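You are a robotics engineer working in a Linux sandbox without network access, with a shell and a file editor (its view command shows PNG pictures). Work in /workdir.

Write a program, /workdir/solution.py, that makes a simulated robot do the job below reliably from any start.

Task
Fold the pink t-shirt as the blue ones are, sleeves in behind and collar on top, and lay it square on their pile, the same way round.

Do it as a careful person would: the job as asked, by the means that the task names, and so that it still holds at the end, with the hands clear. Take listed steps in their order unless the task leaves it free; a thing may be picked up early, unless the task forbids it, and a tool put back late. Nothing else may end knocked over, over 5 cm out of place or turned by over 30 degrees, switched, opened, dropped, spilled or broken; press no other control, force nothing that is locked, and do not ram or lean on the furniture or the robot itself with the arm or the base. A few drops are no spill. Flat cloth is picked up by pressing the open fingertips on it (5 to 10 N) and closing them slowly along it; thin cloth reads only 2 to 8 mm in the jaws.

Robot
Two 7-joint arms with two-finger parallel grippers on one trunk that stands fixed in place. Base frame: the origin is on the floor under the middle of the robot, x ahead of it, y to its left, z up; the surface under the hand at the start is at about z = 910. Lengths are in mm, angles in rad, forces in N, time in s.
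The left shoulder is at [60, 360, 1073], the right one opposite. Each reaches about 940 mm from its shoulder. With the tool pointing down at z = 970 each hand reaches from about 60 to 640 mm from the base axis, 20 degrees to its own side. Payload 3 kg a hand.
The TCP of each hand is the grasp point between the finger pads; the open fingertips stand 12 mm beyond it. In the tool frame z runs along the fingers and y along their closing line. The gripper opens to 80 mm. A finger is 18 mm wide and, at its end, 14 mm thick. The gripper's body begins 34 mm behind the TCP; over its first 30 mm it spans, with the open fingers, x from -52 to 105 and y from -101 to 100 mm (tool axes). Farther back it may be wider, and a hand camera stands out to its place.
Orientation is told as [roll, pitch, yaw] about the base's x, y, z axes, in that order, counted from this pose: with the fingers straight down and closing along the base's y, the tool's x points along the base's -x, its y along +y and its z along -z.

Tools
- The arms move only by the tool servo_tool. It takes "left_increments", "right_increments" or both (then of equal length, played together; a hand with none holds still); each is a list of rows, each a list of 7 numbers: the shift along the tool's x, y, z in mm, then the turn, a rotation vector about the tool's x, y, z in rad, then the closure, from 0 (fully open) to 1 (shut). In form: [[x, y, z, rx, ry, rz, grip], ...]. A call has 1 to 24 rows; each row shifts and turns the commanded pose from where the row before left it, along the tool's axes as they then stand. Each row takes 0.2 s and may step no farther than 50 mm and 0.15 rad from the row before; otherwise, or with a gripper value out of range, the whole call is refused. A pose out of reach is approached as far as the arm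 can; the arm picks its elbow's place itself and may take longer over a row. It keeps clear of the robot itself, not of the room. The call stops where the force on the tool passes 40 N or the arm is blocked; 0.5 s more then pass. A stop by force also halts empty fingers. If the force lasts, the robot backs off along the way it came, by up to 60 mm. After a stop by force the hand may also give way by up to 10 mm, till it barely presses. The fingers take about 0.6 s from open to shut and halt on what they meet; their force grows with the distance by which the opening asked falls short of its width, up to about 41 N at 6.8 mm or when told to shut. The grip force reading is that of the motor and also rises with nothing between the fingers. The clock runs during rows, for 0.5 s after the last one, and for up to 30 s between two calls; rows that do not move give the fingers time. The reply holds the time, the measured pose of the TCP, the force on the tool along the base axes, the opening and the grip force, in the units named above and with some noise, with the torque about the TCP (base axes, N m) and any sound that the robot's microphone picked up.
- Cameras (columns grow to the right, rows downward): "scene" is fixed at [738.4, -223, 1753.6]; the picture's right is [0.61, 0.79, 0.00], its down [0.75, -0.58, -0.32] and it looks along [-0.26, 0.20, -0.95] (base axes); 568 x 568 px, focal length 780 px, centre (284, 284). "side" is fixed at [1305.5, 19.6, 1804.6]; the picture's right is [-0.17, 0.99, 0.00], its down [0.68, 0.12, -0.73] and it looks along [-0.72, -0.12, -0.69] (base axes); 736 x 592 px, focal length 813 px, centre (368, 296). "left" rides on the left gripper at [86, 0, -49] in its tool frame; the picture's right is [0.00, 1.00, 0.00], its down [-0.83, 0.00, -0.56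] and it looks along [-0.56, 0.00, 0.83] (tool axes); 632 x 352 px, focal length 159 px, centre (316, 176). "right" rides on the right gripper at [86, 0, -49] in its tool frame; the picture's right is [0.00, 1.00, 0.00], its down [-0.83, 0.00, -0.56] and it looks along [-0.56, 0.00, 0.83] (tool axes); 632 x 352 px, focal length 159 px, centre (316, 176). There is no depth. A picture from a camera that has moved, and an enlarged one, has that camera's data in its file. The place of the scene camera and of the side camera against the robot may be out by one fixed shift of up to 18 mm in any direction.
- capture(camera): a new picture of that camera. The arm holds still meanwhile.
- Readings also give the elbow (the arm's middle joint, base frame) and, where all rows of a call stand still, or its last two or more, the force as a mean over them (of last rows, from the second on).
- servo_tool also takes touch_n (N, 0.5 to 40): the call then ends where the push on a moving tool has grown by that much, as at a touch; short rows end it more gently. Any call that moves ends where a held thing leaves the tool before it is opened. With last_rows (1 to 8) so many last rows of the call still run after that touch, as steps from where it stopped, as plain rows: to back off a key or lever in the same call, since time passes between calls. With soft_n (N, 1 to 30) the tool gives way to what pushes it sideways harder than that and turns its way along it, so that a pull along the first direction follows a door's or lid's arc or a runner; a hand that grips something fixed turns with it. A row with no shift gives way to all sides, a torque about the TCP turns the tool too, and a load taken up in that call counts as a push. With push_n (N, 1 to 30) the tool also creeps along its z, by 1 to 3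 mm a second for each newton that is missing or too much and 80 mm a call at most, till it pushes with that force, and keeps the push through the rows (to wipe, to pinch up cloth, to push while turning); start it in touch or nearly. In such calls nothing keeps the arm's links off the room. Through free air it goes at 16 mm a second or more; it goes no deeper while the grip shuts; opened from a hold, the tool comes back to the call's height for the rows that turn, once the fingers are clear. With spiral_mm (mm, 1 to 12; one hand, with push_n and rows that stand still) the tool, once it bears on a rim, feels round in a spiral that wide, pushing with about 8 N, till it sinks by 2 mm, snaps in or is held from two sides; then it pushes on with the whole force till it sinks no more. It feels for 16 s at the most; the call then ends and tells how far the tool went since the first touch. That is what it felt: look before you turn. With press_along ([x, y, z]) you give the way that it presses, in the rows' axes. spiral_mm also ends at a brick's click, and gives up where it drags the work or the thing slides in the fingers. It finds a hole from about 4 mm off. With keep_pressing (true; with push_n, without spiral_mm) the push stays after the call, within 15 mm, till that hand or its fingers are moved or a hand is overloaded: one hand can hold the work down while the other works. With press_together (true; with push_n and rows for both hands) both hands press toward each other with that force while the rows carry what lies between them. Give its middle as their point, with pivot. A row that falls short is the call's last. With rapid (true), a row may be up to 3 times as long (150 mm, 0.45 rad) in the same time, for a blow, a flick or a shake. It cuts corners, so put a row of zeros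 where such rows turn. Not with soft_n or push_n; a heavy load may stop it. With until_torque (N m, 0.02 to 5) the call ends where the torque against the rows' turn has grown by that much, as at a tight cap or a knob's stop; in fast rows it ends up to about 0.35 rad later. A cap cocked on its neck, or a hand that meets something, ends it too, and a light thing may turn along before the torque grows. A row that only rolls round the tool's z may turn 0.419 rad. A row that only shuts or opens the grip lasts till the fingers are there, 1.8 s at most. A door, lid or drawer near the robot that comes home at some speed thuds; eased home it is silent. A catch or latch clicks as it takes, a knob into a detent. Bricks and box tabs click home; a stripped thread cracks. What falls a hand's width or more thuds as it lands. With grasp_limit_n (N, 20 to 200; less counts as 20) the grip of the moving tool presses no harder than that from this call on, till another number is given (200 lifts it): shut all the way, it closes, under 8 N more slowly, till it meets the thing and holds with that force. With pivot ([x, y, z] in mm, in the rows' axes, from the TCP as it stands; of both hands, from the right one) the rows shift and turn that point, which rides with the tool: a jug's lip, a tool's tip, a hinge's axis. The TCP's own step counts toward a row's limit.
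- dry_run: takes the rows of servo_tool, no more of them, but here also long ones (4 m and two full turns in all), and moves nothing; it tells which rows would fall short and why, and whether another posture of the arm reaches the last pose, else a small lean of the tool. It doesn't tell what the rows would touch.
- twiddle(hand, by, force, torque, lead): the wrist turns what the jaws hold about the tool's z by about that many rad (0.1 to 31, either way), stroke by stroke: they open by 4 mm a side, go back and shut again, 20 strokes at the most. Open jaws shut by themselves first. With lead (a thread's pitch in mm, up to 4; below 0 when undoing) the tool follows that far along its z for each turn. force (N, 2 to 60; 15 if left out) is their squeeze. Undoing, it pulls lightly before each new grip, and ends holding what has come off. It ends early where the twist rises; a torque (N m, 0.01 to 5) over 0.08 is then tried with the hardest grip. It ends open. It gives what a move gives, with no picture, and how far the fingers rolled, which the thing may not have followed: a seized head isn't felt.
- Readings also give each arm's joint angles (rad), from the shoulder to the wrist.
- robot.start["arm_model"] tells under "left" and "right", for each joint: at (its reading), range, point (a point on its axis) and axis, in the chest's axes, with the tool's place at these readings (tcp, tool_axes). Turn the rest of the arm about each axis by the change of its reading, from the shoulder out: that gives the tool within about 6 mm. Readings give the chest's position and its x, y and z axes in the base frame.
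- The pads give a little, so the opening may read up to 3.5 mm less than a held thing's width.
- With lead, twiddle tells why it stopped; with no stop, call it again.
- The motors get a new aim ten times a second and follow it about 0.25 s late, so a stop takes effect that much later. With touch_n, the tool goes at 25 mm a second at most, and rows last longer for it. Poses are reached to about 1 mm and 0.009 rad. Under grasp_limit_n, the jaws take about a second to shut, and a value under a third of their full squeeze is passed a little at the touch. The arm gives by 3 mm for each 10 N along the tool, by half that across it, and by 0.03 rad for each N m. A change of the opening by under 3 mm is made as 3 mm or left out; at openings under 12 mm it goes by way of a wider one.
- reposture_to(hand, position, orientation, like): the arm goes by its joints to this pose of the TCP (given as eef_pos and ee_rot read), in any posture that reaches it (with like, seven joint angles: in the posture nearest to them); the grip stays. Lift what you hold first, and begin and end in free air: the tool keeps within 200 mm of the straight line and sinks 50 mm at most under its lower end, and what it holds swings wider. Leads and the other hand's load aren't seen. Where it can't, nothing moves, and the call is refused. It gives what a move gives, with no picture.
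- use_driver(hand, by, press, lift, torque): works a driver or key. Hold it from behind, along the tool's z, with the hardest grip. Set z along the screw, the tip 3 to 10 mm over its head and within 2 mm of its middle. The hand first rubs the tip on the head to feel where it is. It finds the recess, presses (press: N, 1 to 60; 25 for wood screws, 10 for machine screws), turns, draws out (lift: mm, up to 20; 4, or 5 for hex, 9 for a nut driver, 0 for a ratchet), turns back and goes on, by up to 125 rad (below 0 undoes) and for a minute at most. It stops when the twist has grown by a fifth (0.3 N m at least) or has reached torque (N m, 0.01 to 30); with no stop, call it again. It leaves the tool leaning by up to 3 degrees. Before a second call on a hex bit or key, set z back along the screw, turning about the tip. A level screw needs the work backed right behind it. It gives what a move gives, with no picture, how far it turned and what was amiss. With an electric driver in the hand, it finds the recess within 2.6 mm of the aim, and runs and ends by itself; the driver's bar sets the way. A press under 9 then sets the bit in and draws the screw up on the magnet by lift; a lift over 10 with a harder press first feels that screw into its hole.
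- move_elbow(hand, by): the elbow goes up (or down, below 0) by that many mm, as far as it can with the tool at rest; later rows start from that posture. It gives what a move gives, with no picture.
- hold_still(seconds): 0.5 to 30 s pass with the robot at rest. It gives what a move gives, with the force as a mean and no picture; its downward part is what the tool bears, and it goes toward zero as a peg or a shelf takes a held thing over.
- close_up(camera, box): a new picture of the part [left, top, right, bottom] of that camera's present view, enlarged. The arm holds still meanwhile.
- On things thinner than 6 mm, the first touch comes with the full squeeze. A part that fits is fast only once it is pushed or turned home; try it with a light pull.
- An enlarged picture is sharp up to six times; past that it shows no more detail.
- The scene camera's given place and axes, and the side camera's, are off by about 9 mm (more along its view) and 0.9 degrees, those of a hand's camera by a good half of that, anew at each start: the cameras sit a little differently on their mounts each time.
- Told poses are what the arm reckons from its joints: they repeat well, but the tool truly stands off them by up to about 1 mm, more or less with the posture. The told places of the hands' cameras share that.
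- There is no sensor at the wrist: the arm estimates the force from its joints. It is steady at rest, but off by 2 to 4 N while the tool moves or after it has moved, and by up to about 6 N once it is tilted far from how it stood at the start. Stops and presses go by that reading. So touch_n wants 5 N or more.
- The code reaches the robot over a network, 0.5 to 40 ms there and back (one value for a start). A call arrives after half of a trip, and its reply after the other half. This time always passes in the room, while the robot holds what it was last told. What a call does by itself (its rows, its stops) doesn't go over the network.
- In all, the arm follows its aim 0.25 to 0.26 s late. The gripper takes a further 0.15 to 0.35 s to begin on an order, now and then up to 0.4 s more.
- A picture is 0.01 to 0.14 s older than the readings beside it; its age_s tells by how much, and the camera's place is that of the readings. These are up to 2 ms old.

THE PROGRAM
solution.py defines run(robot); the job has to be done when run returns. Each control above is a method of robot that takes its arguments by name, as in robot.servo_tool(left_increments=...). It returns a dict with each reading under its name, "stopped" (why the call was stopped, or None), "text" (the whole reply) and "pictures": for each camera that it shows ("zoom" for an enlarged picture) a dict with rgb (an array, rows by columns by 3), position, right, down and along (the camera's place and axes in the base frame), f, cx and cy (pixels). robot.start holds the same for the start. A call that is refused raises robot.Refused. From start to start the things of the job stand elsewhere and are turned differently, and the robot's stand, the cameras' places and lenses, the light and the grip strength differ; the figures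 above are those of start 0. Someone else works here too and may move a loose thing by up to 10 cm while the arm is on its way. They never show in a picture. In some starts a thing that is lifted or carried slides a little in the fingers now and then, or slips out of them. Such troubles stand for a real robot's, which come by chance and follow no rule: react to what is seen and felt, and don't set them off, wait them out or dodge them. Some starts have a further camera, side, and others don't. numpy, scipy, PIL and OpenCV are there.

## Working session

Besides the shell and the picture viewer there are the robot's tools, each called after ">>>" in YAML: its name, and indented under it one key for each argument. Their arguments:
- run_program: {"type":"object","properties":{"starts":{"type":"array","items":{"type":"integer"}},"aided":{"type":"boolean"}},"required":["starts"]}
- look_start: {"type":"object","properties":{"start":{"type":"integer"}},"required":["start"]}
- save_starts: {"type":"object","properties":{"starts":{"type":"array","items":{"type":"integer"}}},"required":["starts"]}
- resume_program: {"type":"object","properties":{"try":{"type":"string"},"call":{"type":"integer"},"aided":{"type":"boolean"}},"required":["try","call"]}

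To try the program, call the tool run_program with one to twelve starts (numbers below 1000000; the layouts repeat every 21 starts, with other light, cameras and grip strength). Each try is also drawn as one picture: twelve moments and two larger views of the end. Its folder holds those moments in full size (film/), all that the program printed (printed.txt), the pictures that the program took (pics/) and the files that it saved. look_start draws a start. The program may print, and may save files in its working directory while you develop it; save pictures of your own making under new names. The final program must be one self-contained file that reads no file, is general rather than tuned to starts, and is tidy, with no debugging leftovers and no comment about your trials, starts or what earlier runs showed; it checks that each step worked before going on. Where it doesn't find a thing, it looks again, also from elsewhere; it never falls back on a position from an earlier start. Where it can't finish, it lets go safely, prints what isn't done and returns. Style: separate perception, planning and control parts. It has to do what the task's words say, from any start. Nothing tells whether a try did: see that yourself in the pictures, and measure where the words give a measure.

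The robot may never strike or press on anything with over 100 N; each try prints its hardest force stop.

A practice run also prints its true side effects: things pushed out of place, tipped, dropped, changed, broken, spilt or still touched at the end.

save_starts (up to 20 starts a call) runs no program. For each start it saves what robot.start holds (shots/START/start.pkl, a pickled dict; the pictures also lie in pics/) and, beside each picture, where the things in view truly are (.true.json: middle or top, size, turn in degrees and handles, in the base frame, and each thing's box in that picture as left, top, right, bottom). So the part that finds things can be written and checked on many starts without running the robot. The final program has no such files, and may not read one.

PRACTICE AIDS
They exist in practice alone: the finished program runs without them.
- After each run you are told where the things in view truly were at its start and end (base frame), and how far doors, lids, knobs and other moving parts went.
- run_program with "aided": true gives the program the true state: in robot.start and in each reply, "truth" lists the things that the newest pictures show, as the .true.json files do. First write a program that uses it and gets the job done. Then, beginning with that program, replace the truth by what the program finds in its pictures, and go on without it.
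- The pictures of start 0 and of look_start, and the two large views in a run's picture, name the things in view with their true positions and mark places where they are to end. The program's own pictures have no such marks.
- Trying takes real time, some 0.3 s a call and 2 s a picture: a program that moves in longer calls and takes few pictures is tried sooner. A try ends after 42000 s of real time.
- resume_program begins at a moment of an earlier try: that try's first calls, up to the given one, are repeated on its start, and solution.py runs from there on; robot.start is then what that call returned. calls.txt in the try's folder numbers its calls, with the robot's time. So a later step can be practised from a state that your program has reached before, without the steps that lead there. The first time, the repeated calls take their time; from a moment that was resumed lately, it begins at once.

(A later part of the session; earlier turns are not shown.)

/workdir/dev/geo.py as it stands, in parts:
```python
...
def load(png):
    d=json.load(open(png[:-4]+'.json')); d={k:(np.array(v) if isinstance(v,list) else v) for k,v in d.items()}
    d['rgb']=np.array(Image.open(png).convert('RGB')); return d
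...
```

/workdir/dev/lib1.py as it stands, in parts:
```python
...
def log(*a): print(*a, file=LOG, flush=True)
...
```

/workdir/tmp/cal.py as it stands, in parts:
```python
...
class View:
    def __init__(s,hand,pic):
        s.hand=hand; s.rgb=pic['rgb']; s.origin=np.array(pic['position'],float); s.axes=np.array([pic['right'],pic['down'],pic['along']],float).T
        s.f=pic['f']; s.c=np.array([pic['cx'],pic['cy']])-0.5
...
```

View /workdir/tmp/a.png

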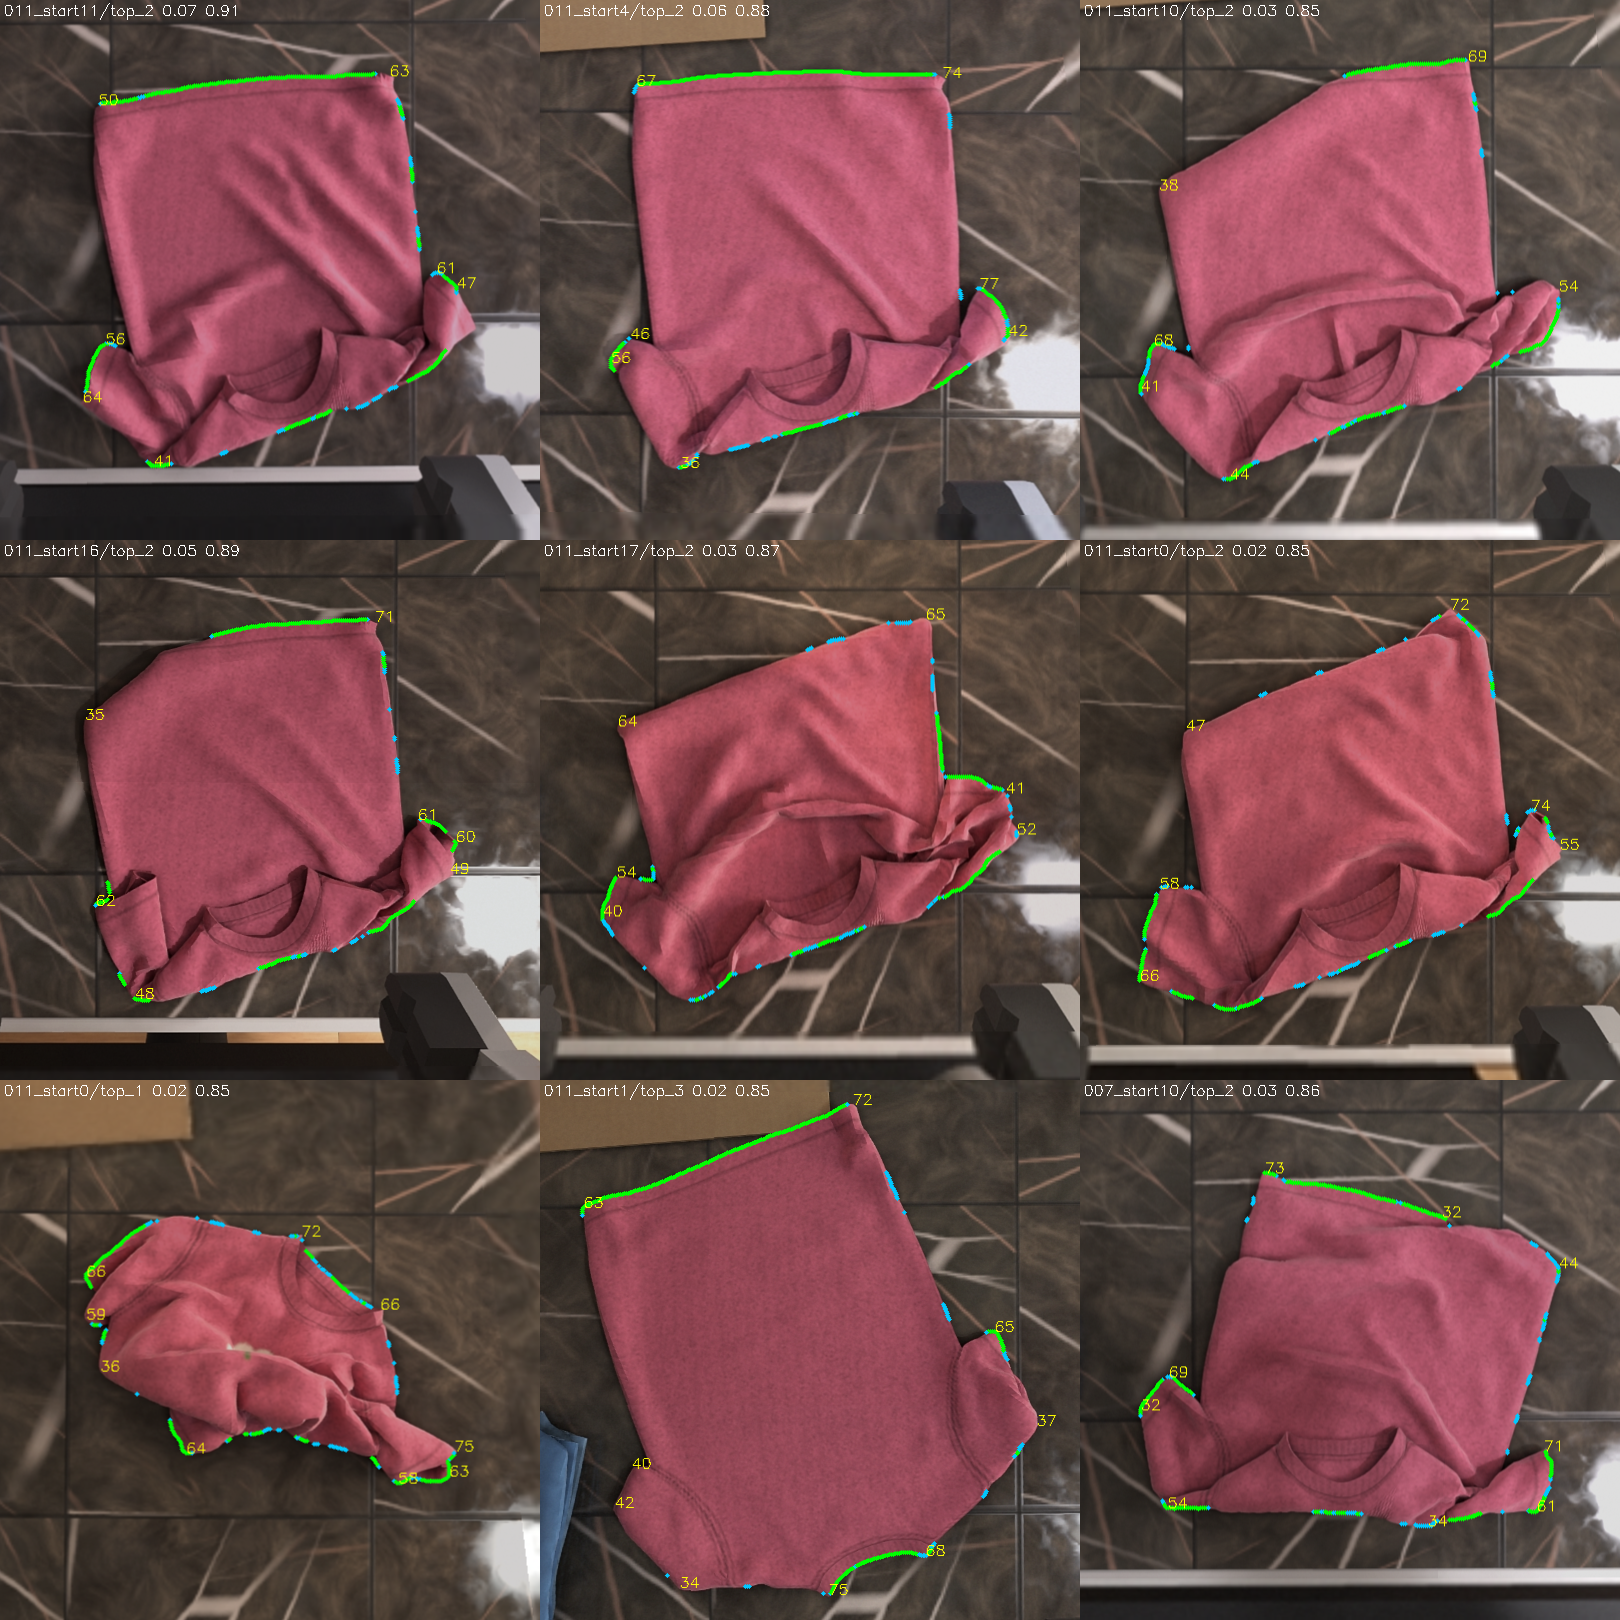

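```bash
mkdir -p /workdir/src; cd /workdir/src; cat > 0_head.py <<'E'
"""Fold the pink t-shirt as the blue ones are and lay it on their pile.

The heap is opened by a sleeve, laid out from its shoulders and then from its
hem, so that it lies flat on its face. Both sides are folded in, the hem is
folded up to the shoulders, and the packet is turned over onto the pile.
Every step is checked in a top view from a hand camera.

Lengths are in mm and angles in rad, in the base frame. Places on the shirt
are (along, across): from the back of the neck toward the hem, and to the left.
"""
import itertools
from dataclasses import dataclass

import cv2
import numpy as np
from scipy import ndimage
from scipy.optimize import least_squares
from scipy.spatial.transform import Rotation

HANDS = ("left", "right")
SIDE = {"left": 1, "right": -1}
OTHER = {"left": "right", "right": "left"}
UP = np.array([0.0, 0.0, 1.0])
NOMINAL_TABLE = 910.0

SHIRT_LENGTH = 425.0
SHIRT_HALF_WIDTH = 160.0
NECK_TIP = 15.0
HALF_SHIRT = np.array([(0, 0), (-4, 30), (-NECK_TIP, 51), (0, 62), (88, 245), (175, 203),
                       (160, SHIRT_HALF_WIDTH), (SHIRT_LENGTH, SHIRT_HALF_WIDTH)], float)
SHIRT = np.vstack([HALF_SHIRT, HALF_SHIRT[:0:-1] * [1, -1]])


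class Setback(Exception):
    """A step did not work; the shirt has to be looked at afresh."""


class GiveUp(Exception):
    """The job cannot be finished."""


# ---------------------------------------------------------------- geometry

def unit(vector):
    return np.asarray(vector, float) / np.linalg.norm(vector)


def direction(angle):
    return np.array([np.cos(angle), np.sin(angle)])


def angle_of(vector):
    return np.arctan2(vector[1], vector[0])


def wrap(angle):
    return (angle + np.pi) % (2 * np.pi) - np.pi


def left_of(vector):
    return np.stack([-vector[..., 1], vector[..., 0]], -1)


def distance(a, b):
    return np.linalg.norm(np.asarray(a) - b, axis=-1)


def at_height(point, z):
    return np.array([point[0], point[1], z], float)


def rotation(vector):
    return cv2.Rodrigues(np.array(vector, float))[0]


def resample(polygon, step):
    """Evenly spaced points round a closed polygon."""
    closed = np.vstack([polygon, polygon[:1]])
    run = np.r_[0, np.cumsum(distance(closed[1:], closed[:-1]))]
    marks = np.arange(0, run[-1], step)
    return np.column_stack([np.interp(marks, run, closed[:, k]) for k in (0, 1)])


@dataclass
class Frame:
    """A place and a heading on the table."""
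    origin: np.ndarray
    heading: float

    @property
    def axes(self):
        ahead = direction(self.heading)
        return np.array([ahead, left_of(ahead)])

    def at(self, along, across=0.0):
        return self.world([along, across])

    def world(self, points):
        return self.origin + np.asarray(points, float) @ self.axes

    def local(self, points):
        return (np.asarray(points, float) - self.origin) @ self.axes.T


def orientation(roll, pitch, yaw):
    return Rotation.from_euler("xyz", [roll, pitch, yaw]).as_matrix() @ np.diag([-1.0, 1.0, -1.0])


def tool(camera_side, tilt=0.0):
    """Fingers down, camera toward the given heading; a tilt swings the tips that way."""
    return orientation(0, tilt, camera_side - np.pi)


def camera_side(axes):
    """Heading of the camera side of a tool that points roughly down."""
    hinge = np.cross(axes[:, 2], -UP)
    size = np.linalg.norm(hinge)
    if size > 1e-9:
        axes = rotation(hinge / size * np.arctan2(size, -axes[2, 2])) @ axes
    return angle_of(axes[:, 0])


def blend(hand, first, last, share):
    """An orientation between two others, turning the way that the wrist allows."""
    middle = -0.9 * SIDE[hand]
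    yaws = [middle + wrap(camera_side(axes) - np.pi - middle) for axes in (first, last)]
    leans = [Rotation.from_matrix(axes @ orientation(0, 0, yaw).T).as_rotvec()
             for axes, yaw in zip((first, last), yaws)]
    lean = leans[0] + (leans[1] - leans[0]) * share
    return rotation(lean) @ orientation(0, 0, yaws[0] + (yaws[1] - yaws[0]) * share)


E
cat > 1_perception.py <<'E'
# -------------------------------------------------------------- perception

MAP_CORNER = np.array([1150.0, 600.0])
MAP_SHAPE = (980, 1450)


def to_pixels(points, step=1):
    """Column and row of table points in a top view."""
    return ((MAP_CORNER - np.asarray(points, float)) / step)[..., ::-1]


def to_table(pixels, step=1):
    return MAP_CORNER - np.asarray(pixels, float)[..., ::-1] * step


def sample(image, points):
    """Values of a top view at table points."""
    pixels = np.moveaxis(to_pixels(points)[..., ::-1], -1, 0)
    return ndimage.map_coordinates(image, pixels, output=float, order=1)


class Picture:
    """A hand camera's picture; mount is that camera's shift and turn on its hand."""

    def __init__(self, hand, data, mount):
        self.hand, self.rgb, self.mount = hand, data["rgb"], mount
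        self.told_origin = np.array(data["position"], float)
        self.told_axes = np.array([data["right"], data["down"], data["along"]], float).T
        self.lens = np.array([[data["f"], 0, data["cx"] - 0.5], [0, data["f"], data["cy"] - 0.5], [0, 0, 1]])

    @property
    def origin(self):
        return self.told_origin + self.told_axes @ self.mount[:3]

    def homography(self, z):
        """From points of the level plane at height z to pixels."""
        axes = self.told_axes @ rotation(self.mount[3:])
        return self.lens @ axes.T @ np.column_stack([[1, 0, 0], [0, 1, 0], UP * z - self.origin])

    def project(self, points, z):
        return cv2.perspectiveTransform(np.array([points], float), self.homography(z))[0]

    def cast(self, pixels, z):
        return cv2.perspectiveTransform(np.array([pixels], float), np.linalg.inv(self.homography(z)))[0]

    def from_above(self, z, step=1, rows=1.0):
        """The top view of the plane at height z, and where this picture covers it."""
        warp = self.homography(z) @ np.array([[0, -step, MAP_CORNER[0]], [-step, 0, MAP_CORNER[1]], [0, 0, 1]])
        size = (MAP_SHAPE[1] // step, MAP_SHAPE[0] // step)
        usable = np.zeros(self.rgb.shape[:2], np.uint8)
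        usable[2:int(len(usable) * rows) - 2, 2:-2] = 1
        image = cv2.warpPerspective(self.rgb, warp, size, flags=cv2.WARP_INVERSE_MAP | cv2.INTER_LINEAR)
        seen = cv2.warpPerspective(usable, warp, size, flags=cv2.WARP_INVERSE_MAP | cv2.INTER_NEAREST)
        depth = warp[2, 0] * np.arange(size[0]) + warp[2, 1] * np.arange(size[1])[:, None] + warp[2, 2]
        return image, (seen > 0) & (depth > 20)


def top_view(pictures, z):
    """One top view from a wide picture and enlarged parts of it, matched in brightness."""
    wide, seen = pictures[0].from_above(z)
    view = wide * seen[..., None]
    for picture in pictures[1:]:
        part, seen = picture.from_above(z)
        ours, theirs = part[seen].astype(float), wide[seen].astype(float)
        fair = (np.maximum(ours, theirs).max(1) < 245) & (theirs.min(1) > 10)
        if fair.any():
            view[seen] = np.clip(ours * theirs[fair].sum(0) / ours[fair].sum(0), 0, 255)
    return view


def table_texture(picture, z):
    """The fine pattern of the bare table in a coarse top view, and where it is trustworthy."""
    image, seen = picture.from_above(z, step=2, rows=0.72)
    image = image.astype(np.float32) + 4
    smooth = cv2.GaussianBlur(image, (0, 0), 2)
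    places = to_table(np.dstack(np.meshgrid(np.arange(seen.shape[1]), np.arange(seen.shape[0]))), 2)
    seen &= distance(places, picture.origin[:2]) < 1.3 * (picture.origin[2] - z)
    seen &= (smooth.max(2) < 1.5 * smooth.min(2)) & (smooth.max(2) < 240) & (places[..., 0] > 330)
    grey = np.log(image.mean(2))
    pattern = cv2.GaussianBlur(grey, (0, 0), 1) - cv2.GaussianBlur(grey, (0, 0), 5)
    return pattern, ndimage.minimum_filter(seen, 25)


def match_texture(first, second, search, radius=12):
    """Pairs of table points at which two top views show the same pattern."""
    span = radius + search
    both = np.pad((first[1] & second[1])[span:-span, span:-span], span).astype(np.uint8)
    spots = cv2.goodFeaturesToTrack(first[0], 40, 0.01, 14, mask=both, blockSize=15)
    pairs = []
    for column, row in [] if spots is None else spots[:, 0].astype(int):
        patch = first[0][row - radius:row + radius + 1, column - radius:column + radius + 1]
        area = second[0][row - span:row + span + 1, column - span:column + span + 1]
        score = cv2.matchTemplate(area, patch, cv2.TM_CCOEFF_NORMED).astype(float)
        peak = np.array(np.unravel_index(score.argmax(), score.shape))
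        if score.max() < 0.7 or peak.min() == 0 or peak.max() == 2 * search:
            continue
        near = score[peak[0] - 1:peak[0] + 2, peak[1] - 1:peak[1] + 2]
        slope = np.array([near[2, 1] - near[0, 1], near[1, 2] - near[1, 0]]) / 2
        mixed = (near[2, 2] + near[0, 0] - near[0, 2] - near[2, 0]) / 4
        bend = np.array([[np.diff(near[:, 1], 2)[0], mixed], [mixed, np.diff(near[1], 2)[0]]])
        if np.linalg.eigvalsh(bend)[1] < -0.02:
            shift = peak - search - np.linalg.solve(bend, slope)
            pairs.append(to_table([(column, row), (column + shift[1], row + shift[0])], 2))
    return np.array(pairs)


def calibrate(pictures):
    """Both cameras' mounts and the table's height, such that all pictures agree on the table."""
    spread = np.array([5, 5, 5, 0.008, 0.008, 0.008])

    def apply(guess):
        mounts = {"left": guess[:6] * spread, "right": guess[6:12] * spread}
        for picture in pictures:
            picture.mount = mounts[picture.hand]
        return mounts, NOMINAL_TABLE + 5 * guess[12]

    def misfit(guess, links):
        z = apply(guess)[1]
        return np.concatenate([(a.cast(in_a, z) - b.cast(in_b, z)).ravel() for a, in_a, b, in_b in links] + [guess])

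    best = np.zeros(13)
    for search, tolerance in ((12, 3.0), (4, 1.0), (4, 1.0)):
        table = apply(best)[1]
        textures = [(picture, table_texture(picture, table)) for picture in pictures]
        links = []
        for (a, first), (b, second) in itertools.combinations(textures, 2):
            pairs = match_texture(first, second, search)
            if len(pairs):
                links.append((a, a.project(pairs[:, 0], table), b, b.project(pairs[:, 1], table)))
        best = least_squares(misfit, best, loss="cauchy", f_scale=tolerance, args=(links,)).x
    return apply(best)


def log_colours(view):
    smooth = cv2.GaussianBlur(view, (0, 0), 1).astype(np.float32)
    return np.moveaxis(np.log(smooth + 3), -1, 0)


def largest_patch(mask, least_area):
    """The largest connected part of a mask with its holes filled, or None."""
    mask = cv2.morphologyEx(mask.astype(np.uint8), cv2.MORPH_OPEN, np.ones((3, 3)))
    contours = cv2.findContours(mask, cv2.RETR_EXTERNAL, cv2.CHAIN_APPROX_NONE)[0]
    contour = max(contours, key=cv2.contourArea, default=None)
    if contour is None or cv2.contourArea(contour) < least_area:
        return None
    return cv2.drawContours(np.zeros_like(mask), [contour], 0, 1, cv2.FILLED)


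def pink_pixels(view):
    red, green, blue = log_colours(view)
    return (red - green + 0.8 * (blue - green) > 0.42) & (red > blue + 0.05) & (red > np.log(35))


def blue_pixels(view):
    red, green, blue = log_colours(view)
    return (blue - red > 0.4) & (green - red > 0.15) & (blue > np.log(45))


def yellow_pixels(view):
    red, green, blue = log_colours(view)
    return (green - blue > 0.55) & (red - green < 0.45) & (red > green)


def cardboard_pixels(view):
    red, green, blue = log_colours(view)
    tan = (red - blue > 0.4) & (green - blue > 0.2) & (red - green > 0.1) & (red > np.log(70))
    return cv2.morphologyEx(tan.astype(np.uint8), cv2.MORPH_OPEN, np.ones((31, 31))) > 0


class Cloth:
    """A garment in a top view: its outline, anticlockwise in steps of 1 mm, and what lies along it."""

    def __init__(self, view, mask):
        self.view, self.mask = view, mask
        self.area = float(mask.sum())
        self.centre = to_table(np.argwhere(mask).mean(0)[::-1])
        contour = cv2.findContours(mask, cv2.RETR_EXTERNAL, cv2.CHAIN_APPROX_NONE)[0][0][:, 0]
        outline = resample(ndimage.gaussian_filter1d(to_table(contour), 1.5, axis=0, mode="wrap"), 1.0)
        if (left_of(outline) * np.roll(outline, -1, 0)).sum() < 0:
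            outline = outline[::-1]
        self.outline = outline
        smooth = ndimage.gaussian_filter1d(outline, 4, axis=0, mode="wrap")
        tangent = np.roll(smooth, -3, 0) - np.roll(smooth, 3, 0)
        self.inward = left_of(tangent) / np.linalg.norm(tangent, axis=1, keepdims=True)
        before, after = outline - np.roll(outline, 12, 0), np.roll(outline, -12, 0) - outline
        self.turn = np.arctan2((left_of(before) * after).sum(1), (before * after).sum(1))
        peaks = self.turn == ndimage.maximum_filter1d(self.turn, 25, mode="wrap")
        self.corners = np.flatnonzero(peaks & (self.turn > 0.55))
        grey = np.log(view.sum(2, dtype=np.float32) + 10)
        band = sample(grey, smooth[:, None] + self.inward[:, None] * np.arange(26)[:, None])
        band = ndimage.gaussian_filter(band, (4, 0.8), mode=("wrap", "nearest"))
        self.stitch = (np.minimum(band[:, 3:17], band[:, 11:25]) - band[:, 7:21]).max(1)

    def point(self, index):
        return self.outline[index % len(self.outline)]

    def nearest(self, point):
        return int(distance(self.outline, point).argmin())

    def outward(self, index, span=12):
        return -left_of(unit(self.point(index + span) - self.point(index - span)))

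    def shows_print(self):
        return (yellow_pixels(self.view) & (self.mask > 0)).sum() > 150

    def stitched_runs(self, gap):
        """Stretches of the outline with a seam just inside, as arrays of indices."""
        marked = self.stitch > 0.03
        marked = ndimage.minimum_filter1d(ndimage.maximum_filter1d(marked, gap, mode="wrap"), gap, mode="wrap")
        start = int(marked.argmin())
        labels, count = ndimage.label(np.roll(marked, -start))
        return [(np.flatnonzero(labels == k) + start) % len(marked) for k in range(1, count + 1)]


def find_cloth(view, pixels):
    mask = largest_patch(pixels(view), 6000)
    return None if mask is None else Cloth(view, mask)


def find_collar(cloth):
    """The shirt's frame and the outline index at the back of the neck, or None."""
    count, found = len(cloth.outline), []
    for first, last in itertools.permutations(cloth.corners, 2):
        length = (last - first) % count
        a, b = cloth.point(first), cloth.point(last)
        if not (85 < length < 135 and 80 < distance(a, b) < 120):
            continue
        frame = Frame((a + b) / 2, angle_of(left_of(b - a)))
        arc = frame.local(cloth.point(np.arange(first, first + length)))
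        depth = arc[:, 0].max()
        hollow = np.abs(arc[:, 0] - depth * (1 - (2 * arc[:, 1] / distance(a, b)) ** 2)).mean()
        shoulders = frame.local(cloth.point(np.array([first - 45, last + 45])))
        seam = cloth.stitch[np.arange(first + 15, first + length - 15) % count]
        if (4 < depth < 32 and hollow < 3.5 and np.median(seam) > 0.02 and shoulders[:, 0].min() > 5
                and np.abs(shoulders[:, 1]).min() > 58):
            middle = (first + length // 2) % count
            found.append((hollow, Frame(frame.at(NECK_TIP), frame.heading), middle))
    return min(found, key=lambda item: item[0])[1:] if found else None


def find_hem(cloth):
    """Outline indices of the hem's right and left corner, seen from the collar, or None."""
    count = len(cloth.outline)
    for run in sorted(cloth.stitched_runs(25), key=len, reverse=True):
        for trim in range(0, len(run) - 200, 10):
            for part in (run[trim:], run[:len(run) - trim], run[trim // 2:len(run) - trim // 2]):
                a, b = cloth.outline[part[[15, -15]]]
                frame = Frame((a + b) / 2, angle_of(-left_of(b - a)))
                if np.ptp(frame.local(cloth.outline[part[15:-15]])[:, 0]) > 28:
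                    continue
                around = np.arange(part[0] - 70, part[0] + len(part) + 70) % count
                local = frame.local(cloth.outline[around])
                right, left = (local @ [1, -1]).argmax(), (local @ [1, 1]).argmax()
                width = local[left, 1] - local[right, 1]
                if 265 < width < 345 and (cloth.stitch[around[right:left]] > 0.03).mean() > 0.75:
                    return around[right], around[left]
    return None


def rank_corners(cloth):
    """Corners of the outline to pull a heap open by: those of a flat, stitched edge first."""
    count, ranked = len(cloth.outline), []
    for corner in cloth.corners:
        edges = []
        for way in (1, -1):
            stretch = (corner + way * np.arange(8, 62)) % count
            points = cloth.outline[stretch]
            bow = np.abs((points - points[0]) @ left_of(unit(points[-1] - points[0]))).max()
            edges.append((cloth.stitch[stretch] > 0.04).mean() * np.exp(-bow / 6))
        tip = cloth.point(corner)
        sharp = np.pi - np.arccos(unit(cloth.point(corner + 25) - tip) @ unit(cloth.point(corner - 25) - tip))
        ranked.append((2 * max(edges) + 0.6 * min(sharp, 1.9) + distance(tip, cloth.centre) / 300, corner))
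    return [corner for _, corner in sorted(ranked, reverse=True)]


def edge_offsets(cloth, frame, stations):
    """How far the cloth reaches to the left and to the right of a frame's axis at each station."""
    across = np.arange(-330, 331.0)
    grid = np.dstack(np.meshgrid(stations, across, indexing="ij"))
    covered = sample(cloth.mask, frame.world(grid)) > 0.5
    return {hand: np.where(covered, side * across, -np.inf).max(1) for hand, side in SIDE.items()}


def end_offsets(cloth, frame, stations):
    """Where the cloth begins and ends along a frame's axis at each station across it."""
    along = np.arange(-200, 560.0)
    grid = np.dstack(np.meshgrid(along, stations))
    covered = sample(cloth.mask, frame.world(grid)) > 0.5
    return np.where(covered, along, np.inf).min(1), np.where(covered, along, -np.inf).max(1)


def align_to_sides(cloth, frame, first, last):
    """The frame moved onto the line midway between the cloth's sides."""
    stations = np.linspace(first, last, 20)
    for _ in range(2):
        edges = edge_offsets(cloth, frame, stations)
        if not np.isfinite(edges["left"]).all():
            break
        slope, offset = np.polyfit(stations, (edges["left"] - edges["right"]) / 2, 1)
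        frame = Frame(frame.at(0, offset), frame.heading + np.arctan(slope))
    return frame


def find_flat_shirt(cloth):
    """The frame of a shirt that lies flat, with both sleeves out, or None."""
    collar, hem = find_collar(cloth), find_hem(cloth)
    if collar is None or hem is None:
        return None
    neck = collar[0].origin
    axis = cloth.point(np.array(hem)).mean(0) - neck
    frame = Frame(neck, angle_of(axis))
    body = edge_offsets(cloth, frame, np.arange(210, 370, 20))
    sleeves = edge_offsets(cloth, frame, np.arange(90, 150, 10))
    shoulders = end_offsets(cloth, frame, [-130, -95, 95, 130])[0]
    flat = (abs(np.linalg.norm(axis) - SHIRT_LENGTH) < 28 and abs(wrap(collar[0].heading - frame.heading)) < 0.2
            and np.abs(shoulders - [33, 16, 16, 33]).max() < 22
            and all(np.abs(body[hand] - SHIRT_HALF_WIDTH).max() < 22 and sleeves[hand].max() > 188 for hand in HANDS))
    return frame if flat else None


@dataclass
class Packet:
    """A folded shirt; its frame is at its middle and heads for the collar."""
    frame: Frame
    length: float
    width: float

    def corners(self):
        return self.frame.world(np.array([(1, 1), (-1, 1), (-1, -1), (1, -1)]) * [self.length, self.width] / 2)


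def measure_packet(cloth, heading):
    frame = align_to_sides(cloth, Frame(cloth.centre, heading), -75, 60)
    edges = edge_offsets(cloth, frame, np.linspace(-75, 60, 12))
    along = frame.local(cloth.outline)[:, 0]
    middle = Frame(frame.at((along.max() + along.min()) / 2), frame.heading)
    return Packet(middle, np.ptp(along), float(np.median(edges["left"] + edges["right"])))


def find_pile(view):
    """The top shirt of the pile. Its print lies toward the fold, away from the collar."""
    cloth = find_cloth(view, blue_pixels)
    if cloth is None or not cloth.shows_print():
        return None
    flower = to_table(np.argwhere(yellow_pixels(view) & (cloth.mask > 0)).mean(0)[::-1])
    box = cv2.boxPoints(cv2.minAreaRect(cloth.outline.astype(np.float32)))
    axis = max(np.roll(box, 1, 0) - box, key=lambda side: unit(side) @ (cloth.centre - flower))
    return measure_packet(cloth, angle_of(axis))


def pile_height(pictures, table):
    """Height of the print on the pile, from where several pictures see its yellow heart."""
    rays = []
    for picture in pictures:
        view = top_view([picture], table + 40)
        pile = largest_patch(blue_pixels(view), 20000)
        heart = None if pile is None else largest_patch(yellow_pixels(view) & (pile > 0), 400)
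        if heart is not None:
            spot = at_height(to_table(np.argwhere(heart).mean(0)[::-1]), table + 40)
            rays.append((spot, (spot - picture.origin) / (spot[2] - picture.origin[2])))
    if len(rays) < 2:
        return None
    spots, slopes = np.array(rays).transpose(1, 0, 2)
    rises = np.arange(-30.0, 70.0)
    points = spots[:, :2] + rises[:, None, None] * slopes[:, :2]
    scatter = distance(points, np.median(points, axis=1, keepdims=True)).sum(1)
    return table + 40 + rises[scatter.argmin()]


def find_table_edge(view, pile):
    """The table's near edge, as a frame that heads onto the table. It has a bright trim."""
    grey = np.log(view.min(2).astype(np.float32) + 10)
    nearest = min(pile.corners(), key=lambda corner: corner[0])
    along = np.arange(-140.0, 40.0)
    grid = np.dstack(np.meshgrid(along, np.arange(-600.0, -60.0, 10), indexing="ij"))
    best = (0.35, Frame(nearest, 0.0))
    for heading in np.arange(-0.12, 0.121, 0.01):
        frame = Frame(nearest, heading)
        strip = sample(grey, frame.world(grid))
        contrast = np.percentile(strip[:-12] - strip[12:], 40, axis=1)
        if contrast.max() > best[0]:
            best = (contrast.max(), Frame(frame.at(along[contrast.argmax()] + 5), heading))
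    return best[1]


E
cd ..; cat > tmp/t1.py <<'E'
import pickle,time,sys
exec(open('src/0_head.py').read()+open('src/1_perception.py').read())
o=[]
for s in (0,2,3,6,8,10,11,13,15,18):
    V,T,tr=pickle.load(open(f'runs/012_start{s}/views.pkl','rb')); t0=time.process_time()
    P=[Picture(h,p,np.zeros(6)) for h,_,_,p in V]; M,z=calibrate(P); t1=time.process_time()
    pk=[t for t in tr if 'pink' in t['name']][0]; bl=[t for t in tr if 'blue' in t['name']][0]
    top=pile_height(P,z); v=top_view([P[-2]]+[Picture('left',p,M['left']) for p in T['left']],top-5); pile=find_pile(v)
    vr=top_view([P[-1]]+[Picture('right',p,M['right']) for p in T['right']],z+4); v2=top_view([P[-2]],z)
    edge=find_table_edge(top_view([P[-1]],z),pile); c=find_cloth(vr,pink_pixels); r=rank_corners(c)
    print(s,'z %.1f top %.0f'%(z,top),'pile err',np.round(pile.frame.origin-bl['centre'][:2]),'%.1f'%(np.degrees(pile.frame.heading)-90-bl['yaw']),round(pile.length),round(pile.width),'edge',np.round(edge.origin),round(edge.heading,2),'S1 dist',[round(distance(c.point(i),pk['own_corners'][2][:2])) for i in r[:3]],find_collar(c),find_hem(c),'%.1f %.1f'%(t1-t0,time.process_time()-t1))
    im=top_view([P[-1]],z); im[cardboard_pixels(im)]//=2; cv2.line(im,tuple(to_pixels(edge.at(0,200)).astype(int)),tuple(to_pixels(edge.at(0,-900)).astype(int)),(0,255,0),3); o.append(cv2.resize(im[...,::-1],None,fx=.27,fy=.27,interpolation=cv2.INTER_AREA))
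cv2.imwrite('tmp/a.png',np.vstack([np.hstack(o[:4]),np.hstack(o[4:8])]))
E
python3 tmp/t1.py
cat > tmp/t2.py <<'E'
import pickle,glob
exec(open('src/0_head.py').read()+open('src/1_perception.py').read())
for f in sorted(glob.glob('runs/0[01][0-9]_*/top_*.png')):
    if f[5:8] not in('006','007','010','011'): continue
    im=cv2.imread(f)[...,::-1]; v=np.zeros(MAP_SHAPE+(3,),'u1'); v[200:200+im.shape[0],150:150+im.shape[1]]=im
    try: t=[t for t in pickle.load(open(f[:-4]+'.pkl','rb'))['truth'] if 'pink' in t['name']][0]
    except Exception: continue
    c=find_cloth(v,pink_pixels); N=np.array(t['neck'][:2]); H=np.array(t['own_corners'])[:2,:2]
    col=find_collar(c); hem=find_hem(c); vis=distance(c.outline,N).min(); hv=[round(distance(c.outline,h).min()) for h in H]
    out=[]
    if col and distance(col[0].origin,N)>25: out.append('FALSE collar')
    if not col and vis<12: out.append('missed collar %d'%vis)
    if hem and max(distance(H,c.point(i)).min() for i in hem)>40: out.append('FALSE hem')
    if not hem and max(hv)<16 and distance(*H)>260: out.append('missed hem %s'%hv)
    if find_flat_shirt(c): out.append('flat')
    if hem: out.append('hem')
    if out: print(f[5:-4],out,end='; ')
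E
python3 tmp/t2.py
```

```text
006_start1/top_2 ['missed collar 10']; 007_start11/top_2 ['hem']; 007_start11/top_4 ['missed collar 4']; 007_start16/top_2 ['hem']; 007_start9/top_2 ['hem']; 010_start0/top_1b ['missed collar 10']; 010_start5/top_2 ['hem']; 011_start1/top_2 ['hem']; 011_start1/top_3 ['flat', 'hem']; 011_start11/top_2 ['hem']; 011_start11/top_3 ['flat', 'hem']; 011_start16/top_3 ['missed collar 4']; 011_start4/top_2 ['hem']; 011_start4/top_3 ['flat', 'hem']; Traceback (most recent call last):
  File "/workdir/tmp/t1.py", line 8, in <module>
    top=pile_height(P,z); v=top_view([P[-2]]+[Picture('left',p,M['left']) for p in T['left']],top-5); pile=find_pile(v)
                                                                                              ~~~^~
TypeError: unsupported operand type(s) for -: 'NoneType' and 'int'
```

View /workdir/tmp/a.png

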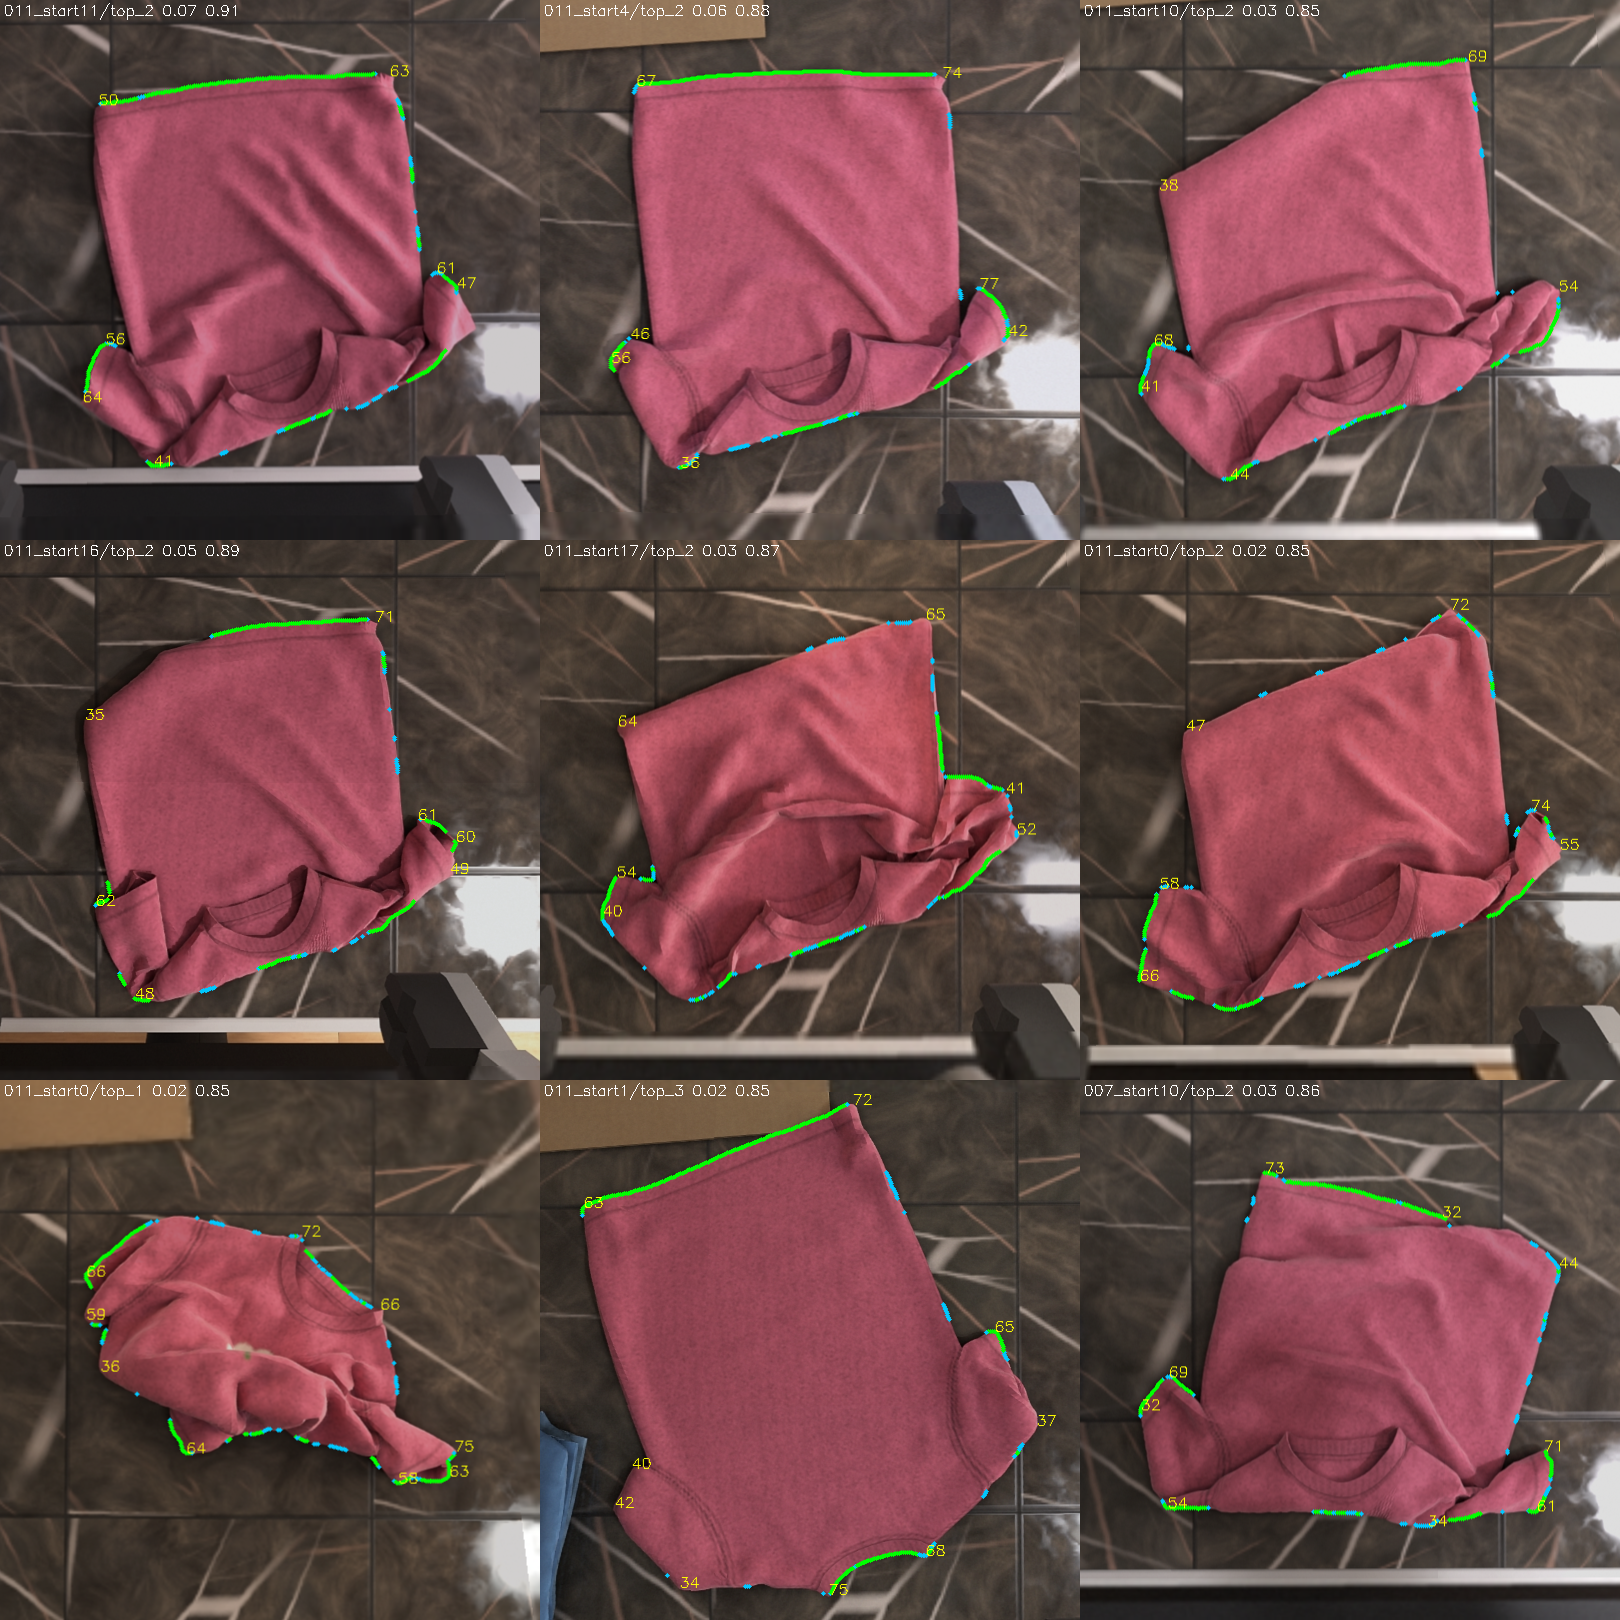

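```bash
cd /workdir; cat > tmp/t3.py <<'E'
import pickle,json
exec(open('src/0_head.py').read()+open('src/1_perception.py').read())
for s in range(20):
    S=pickle.load(open(f'shots/{s}/start.pkl','rb')); bl=[t for t in json.load(open(f'shots/{s}/pics/000_left.true.json'))['things'] if 'blue' in t['name']][0]
    v=top_view([Picture('left',S['pictures']['left'],np.zeros(6))],950); r,g,b=log_colours(v)
    F=Frame(np.array(bl['centre'][:2]),np.radians(bl['yaw']+90)); G=np.dstack(np.meshgrid(np.arange(-80,10.),np.arange(-50,50.)))
    gb=sample(g-b,F.world(G)); rg=sample(r-g,F.world(G)); k=(gb>0.8*gb.max())&(rg>0)
    P=F.world(np.dstack(np.meshgrid(np.arange(20,60.),np.arange(-50,50.))))
    print(s,'yellow gb %.2f rg %.2f area %d'%(gb.max(),np.median(rg[k]),((gb>.55)&(rg<.45)&(rg>0)).sum()),'blue b-r %.2f g-r %.2f'%(np.median(sample(b-r,P)),np.median(sample(g-r,P))),'pile area',(largest_patch(blue_pixels(v),100)).sum(),np.round(G[k].mean(0)),end=' | ' if s%2==0 else '\n')
E
python3 tmp/t3.py
```

```text
0 yellow gb 1.25 rg 0.28 area 497 blue b-r 0.52 g-r 0.27 pile area 26957 [-46.   5.] | 1 yellow gb 0.00 rg nan area 0 blue b-r 0.00 g-r 0.00 pile area 9942 [nan nan]
2 yellow gb 0.32 rg 0.07 area 0 blue b-r 0.66 g-r 0.34 pile area 21699 [-30.   2.] | 3 yellow gb 0.00 rg nan area 0 blue b-r 0.58 g-r 0.30 pile area 11307 [nan nan]
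4 yellow gb 1.26 rg 0.28 area 512 blue b-r 0.51 g-r 0.26 pile area 24521 [-52.   3.] | 5 yellow gb 1.23 rg 0.30 area 491 blue b-r 0.45 g-r 0.22 pile area 26274 [-44.  -3.]
6 yellow gb 1.12 rg 0.20 area 425 blue b-r 0.66 g-r 0.33 pile area 24026 [-41.  11.] | 7 yellow gb 1.28 rg 0.30 area 525 blue b-r 0.50 g-r 0.26 pile area 22357 [-45.   1.]
8 yellow gb 1.19 rg 0.22 area 487 blue b-r 0.55 g-r 0.31 pile area 34256 [-44.   3.] | 9 yellow gb 1.10 rg 0.22 area 424 blue b-r 0.66 g-r 0.33 pile area 35151 [-40.   4.]
10 yellow gb 1.20 rg 0.24 area 475 blue b-r 0.57 g-r 0.30 pile area 26026 [-45.  -2.] | 11 yellow gb 1.05 rg 0.20 area 415 blue b-r 0.72 g-r 0.37 pile area 25589 [-39.   8.]
12 yellow gb 1.27 rg 0.36 area 528 blue b-r 0.43 g-r 0.19 pile area 22177 [-53.  -6.] | 13 yellow gb 1.07 rg 0.15 area 428 blue b-r 0.75 g-r 0.39 pile area 39248 [-41.  10.]
14 yellow gb 1.19 rg 0.30 area 460 blue b-r 0.55 g-r 0.26 pile area 22381 [-42.   5.] | 15 yellow gb 1.15 rg 0.22 area 443 blue b-r 0.64 g-r 0.32 pile area 23522 [-38.  -5.]
16 yellow gb 1.30 rg 0.41 area 489 blue b-r 0.34 g-r 0.13 pile area 807 [-43.   1.] | 17 yellow gb 1.18 rg 0.24 area 483 blue b-r 0.57 g-r 0.30 pile area 35775 [-44.   3.]
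18 yellow gb 1.15 rg 0.24 area 464 blue b-r 0.55 g-r 0.29 pile area 34965 [-43.  -2.] | 19 yellow gb 1.20 rg 0.28 area 457 blue b-r 0.55 g-r 0.26 pile area 28312 [-42.   3.]
numpy/_core/fromnumeric.py:3860: RuntimeWarning: Mean of empty slice.
  return _methods._mean(a, axis=axis, dtype=dtype,
numpy/_core/_methods.py:144: RuntimeWarning: invalid value encountered in scalar divide
  ret = ret.dtype.type(ret / rcount)
/workdir/tmp/t3.py:9: RuntimeWarning: Mean of empty slice.
  print(s,'yellow gb %.2f rg %.2f area %d'%(gb.max(),np.median(rg[k]),((gb>.55)&(rg<.45)&(rg>0)).sum()),'blue b-r %.2f g-r %.2f'%(np.median(sample(b-r,P)),np.median(sample(g-r,P))),'pile area',(largest_patch(blue_pixels(v),100)).sum(),np.round(G[k].mean(0)),end=' | ' if s%2==0 else '\n')
numpy/_core/_methods.py:136: RuntimeWarning: invalid value encountered in divide
  ret = um.true_divide(
```

```bash
cd /workdir; cat > tmp/t3.py <<'E'
import pickle,json,warnings; warnings.simplefilter('ignore')
exec(open('src/0_head.py').read()+open('src/1_perception.py').read())
def tablecol(p):
    v,seen=p.from_above(910,step=10); c=v[seen].astype(float)+3; P=to_table(np.argwhere(seen)[:,::-1],10)
    k=(c.max(1)<1.7*c.min(1))&(c.max(1)<200)&(P[:,0]>400)&(P[:,1]<200); l=np.log(c[k]); m=l.mean(1)
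    return np.median(l-m[:,None],0)+np.median(m)
for s in (0,2,3,6,8,10,11,13,15,18):
    V,T,tr=pickle.load(open(f'runs/012_start{s}/views.pkl','rb')); bl=[t for t in tr if 'blue' in t['name']][0]; pk=[t for t in tr if 'pink' in t['name']][0]
    for k in (0,6,7):
        p=Picture(V[k][0],V[k][3],np.zeros(6)); tc=tablecol(p); v=top_view([p],950); r,g,b=log_colours(v)-tc[:,None,None]
        F=Frame(np.array(bl['centre'][:2]),np.radians(bl['yaw']+90)); G=np.dstack(np.meshgrid(np.arange(-80,10.),np.arange(-50,50.)))
        gb=sample(g-b,F.world(G)); rg=sample(r-g,F.world(G)); kk=(gb>0.8*gb.max())
        P=F.world(np.dstack(np.meshgrid(np.arange(20,60.),np.arange(-50,50.)))); Q=np.array(pk['centre'][:2])+np.dstack(np.meshgrid(np.arange(-30,30.),np.arange(-30,30.)))
        cb=np.array([bl['centre'][0]+520,bl['centre'][1]-160])+np.dstack(np.meshgrid(np.arange(-30,30.),np.arange(-30,30.))); r2,g2,b2=log_colours(top_view([p],910))-tc[:,None,None]
        m=lambda a,P:np.median(sample(a,P))
        if k!=6 and s not in (0,2,8,13): continue
        print(s,k,'tab %d %.2f %.2f'%(np.exp(tc[1]),tc[0]-tc[1],tc[2]-tc[1]),'| yel rg %.2f gb %.2f'%(np.median(rg[kk]),gb.max()),'| blue rg %.2f bg %.2f g %.2f'%(m(r-g,P),m(b-g,P),m(g,P)),'| pink rg %.2f bg %.2f r %.2f'%(m(r-g,Q),m(b-g,Q),m(r,Q)),'| card rg %.2f bg %.2f g %.2f'%(m(r2-g2,cb),m(b2-g2,cb),m(g2,cb)))
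E
python3 tmp/t3.py
```

```text
0 0 tab 66 0.13 -0.15 | yel rg 0.15 gb 1.10 | blue rg -0.40 bg 0.39 g 0.10 | pink rg 0.57 bg 0.19 r 0.07 | card rg 0.13 bg -0.20 g 0.46
0 6 tab 75 0.14 -0.15 | yel rg 0.12 gb 1.04 | blue rg -0.41 bg 0.40 g 0.21 | pink rg 0.56 bg 0.19 r 0.04 | card rg -0.14 bg 0.15 g -3.22
0 7 tab 69 0.16 -0.17 | yel rg 0.12 gb 1.00 | blue rg -0.39 bg 0.39 g 0.25 | pink rg 0.57 bg 0.28 r 0.63 | card rg -0.16 bg 0.17 g -3.14
2 0 tab 86 0.04 -0.04 | yel rg 0.03 gb 0.28 | blue rg -0.38 bg 0.37 g 0.03 | pink rg 0.59 bg 0.21 r -0.01 | card rg 0.13 bg -0.22 g 0.12
2 6 tab 67 0.06 -0.06 | yel rg 0.14 gb 1.00 | blue rg -0.40 bg 0.39 g 0.29 | pink rg 0.57 bg 0.21 r 0.11 | card rg -0.06 bg 0.06 g -3.12
2 7 tab 62 0.10 -0.13 | yel rg 0.13 gb 0.87 | blue rg -0.38 bg 0.39 g 0.39 | pink rg 0.57 bg 0.28 r 0.95 | card rg -0.10 bg 0.13 g -3.04
3 6 tab 90 0.10 -0.12 | yel rg 0.13 gb 1.01 | blue rg -0.40 bg 0.40 g 0.18 | pink rg 0.55 bg 0.22 r -0.13 | card rg -0.10 bg 0.12 g -3.40
6 6 tab 78 0.06 -0.06 | yel rg 0.14 gb 0.98 | blue rg -0.39 bg 0.39 g 0.27 | pink rg 0.53 bg 0.20 r 0.09 | card rg -0.06 bg 0.06 g -3.26
8 0 tab 102 0.08 -0.13 | yel rg 0.14 gb 1.06 | blue rg -0.39 bg 0.38 g -0.11 | pink rg 0.52 bg 0.17 r -0.29 | card rg 0.11 bg -0.19 g 0.16
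8 6 tab 95 0.09 -0.14 | yel rg 0.12 gb 1.02 | blue rg -0.40 bg 0.38 g 0.22 | pink rg 0.58 bg 0.23 r -0.04 | card rg -0.09 bg 0.14 g -3.46
8 7 tab 80 0.15 -0.18 | yel rg 0.12 gb 0.97 | blue rg -0.38 bg 0.38 g 0.18 | pink rg 0.55 bg 0.28 r 0.69 | card rg -0.15 bg 0.18 g -3.29
10 6 tab 85 0.08 -0.11 | yel rg 0.15 gb 1.03 | blue rg -0.38 bg 0.37 g 0.00 | pink rg 0.61 bg 0.26 r 0.26 | card rg -0.08 bg 0.11 g -3.35
11 6 tab 79 0.03 -0.03 | yel rg 0.13 gb 1.02 | blue rg -0.39 bg 0.38 g 0.17 | pink rg 0.61 bg 0.25 r -0.01 | card rg -0.03 bg 0.03 g -3.28
13 0 tab 80 0.01 -0.03 | yel rg 0.14 gb 1.05 | blue rg -0.40 bg 0.38 g 0.03 | pink rg 0.57 bg 0.23 r -0.10 | card rg 0.12 bg -0.19 g 0.19
13 6 tab 85 0.01 -0.03 | yel rg 0.14 gb 0.98 | blue rg -0.40 bg 0.38 g 0.16 | pink rg 0.57 bg 0.23 r 0.01 | card rg -0.01 bg 0.03 g -3.35
13 7 tab 75 0.10 -0.09 | yel rg 0.12 gb 0.91 | blue rg -0.39 bg 0.39 g 0.21 | pink rg 0.57 bg 0.28 r 0.77 | card rg -0.10 bg 0.09 g -3.22
15 6 tab 86 0.09 -0.09 | yel rg 0.12 gb 1.01 | blue rg -0.40 bg 0.41 g 0.14 | pink rg 0.60 bg 0.25 r -0.15 | card rg -0.09 bg 0.09 g -3.36
18 6 tab 79 0.12 -0.14 | yel rg 0.12 gb 1.02 | blue rg -0.39 bg 0.38 g -0.06 | pink rg 0.58 bg 0.22 r -0.15 | card rg -0.12 bg 0.14 g -3.27
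```

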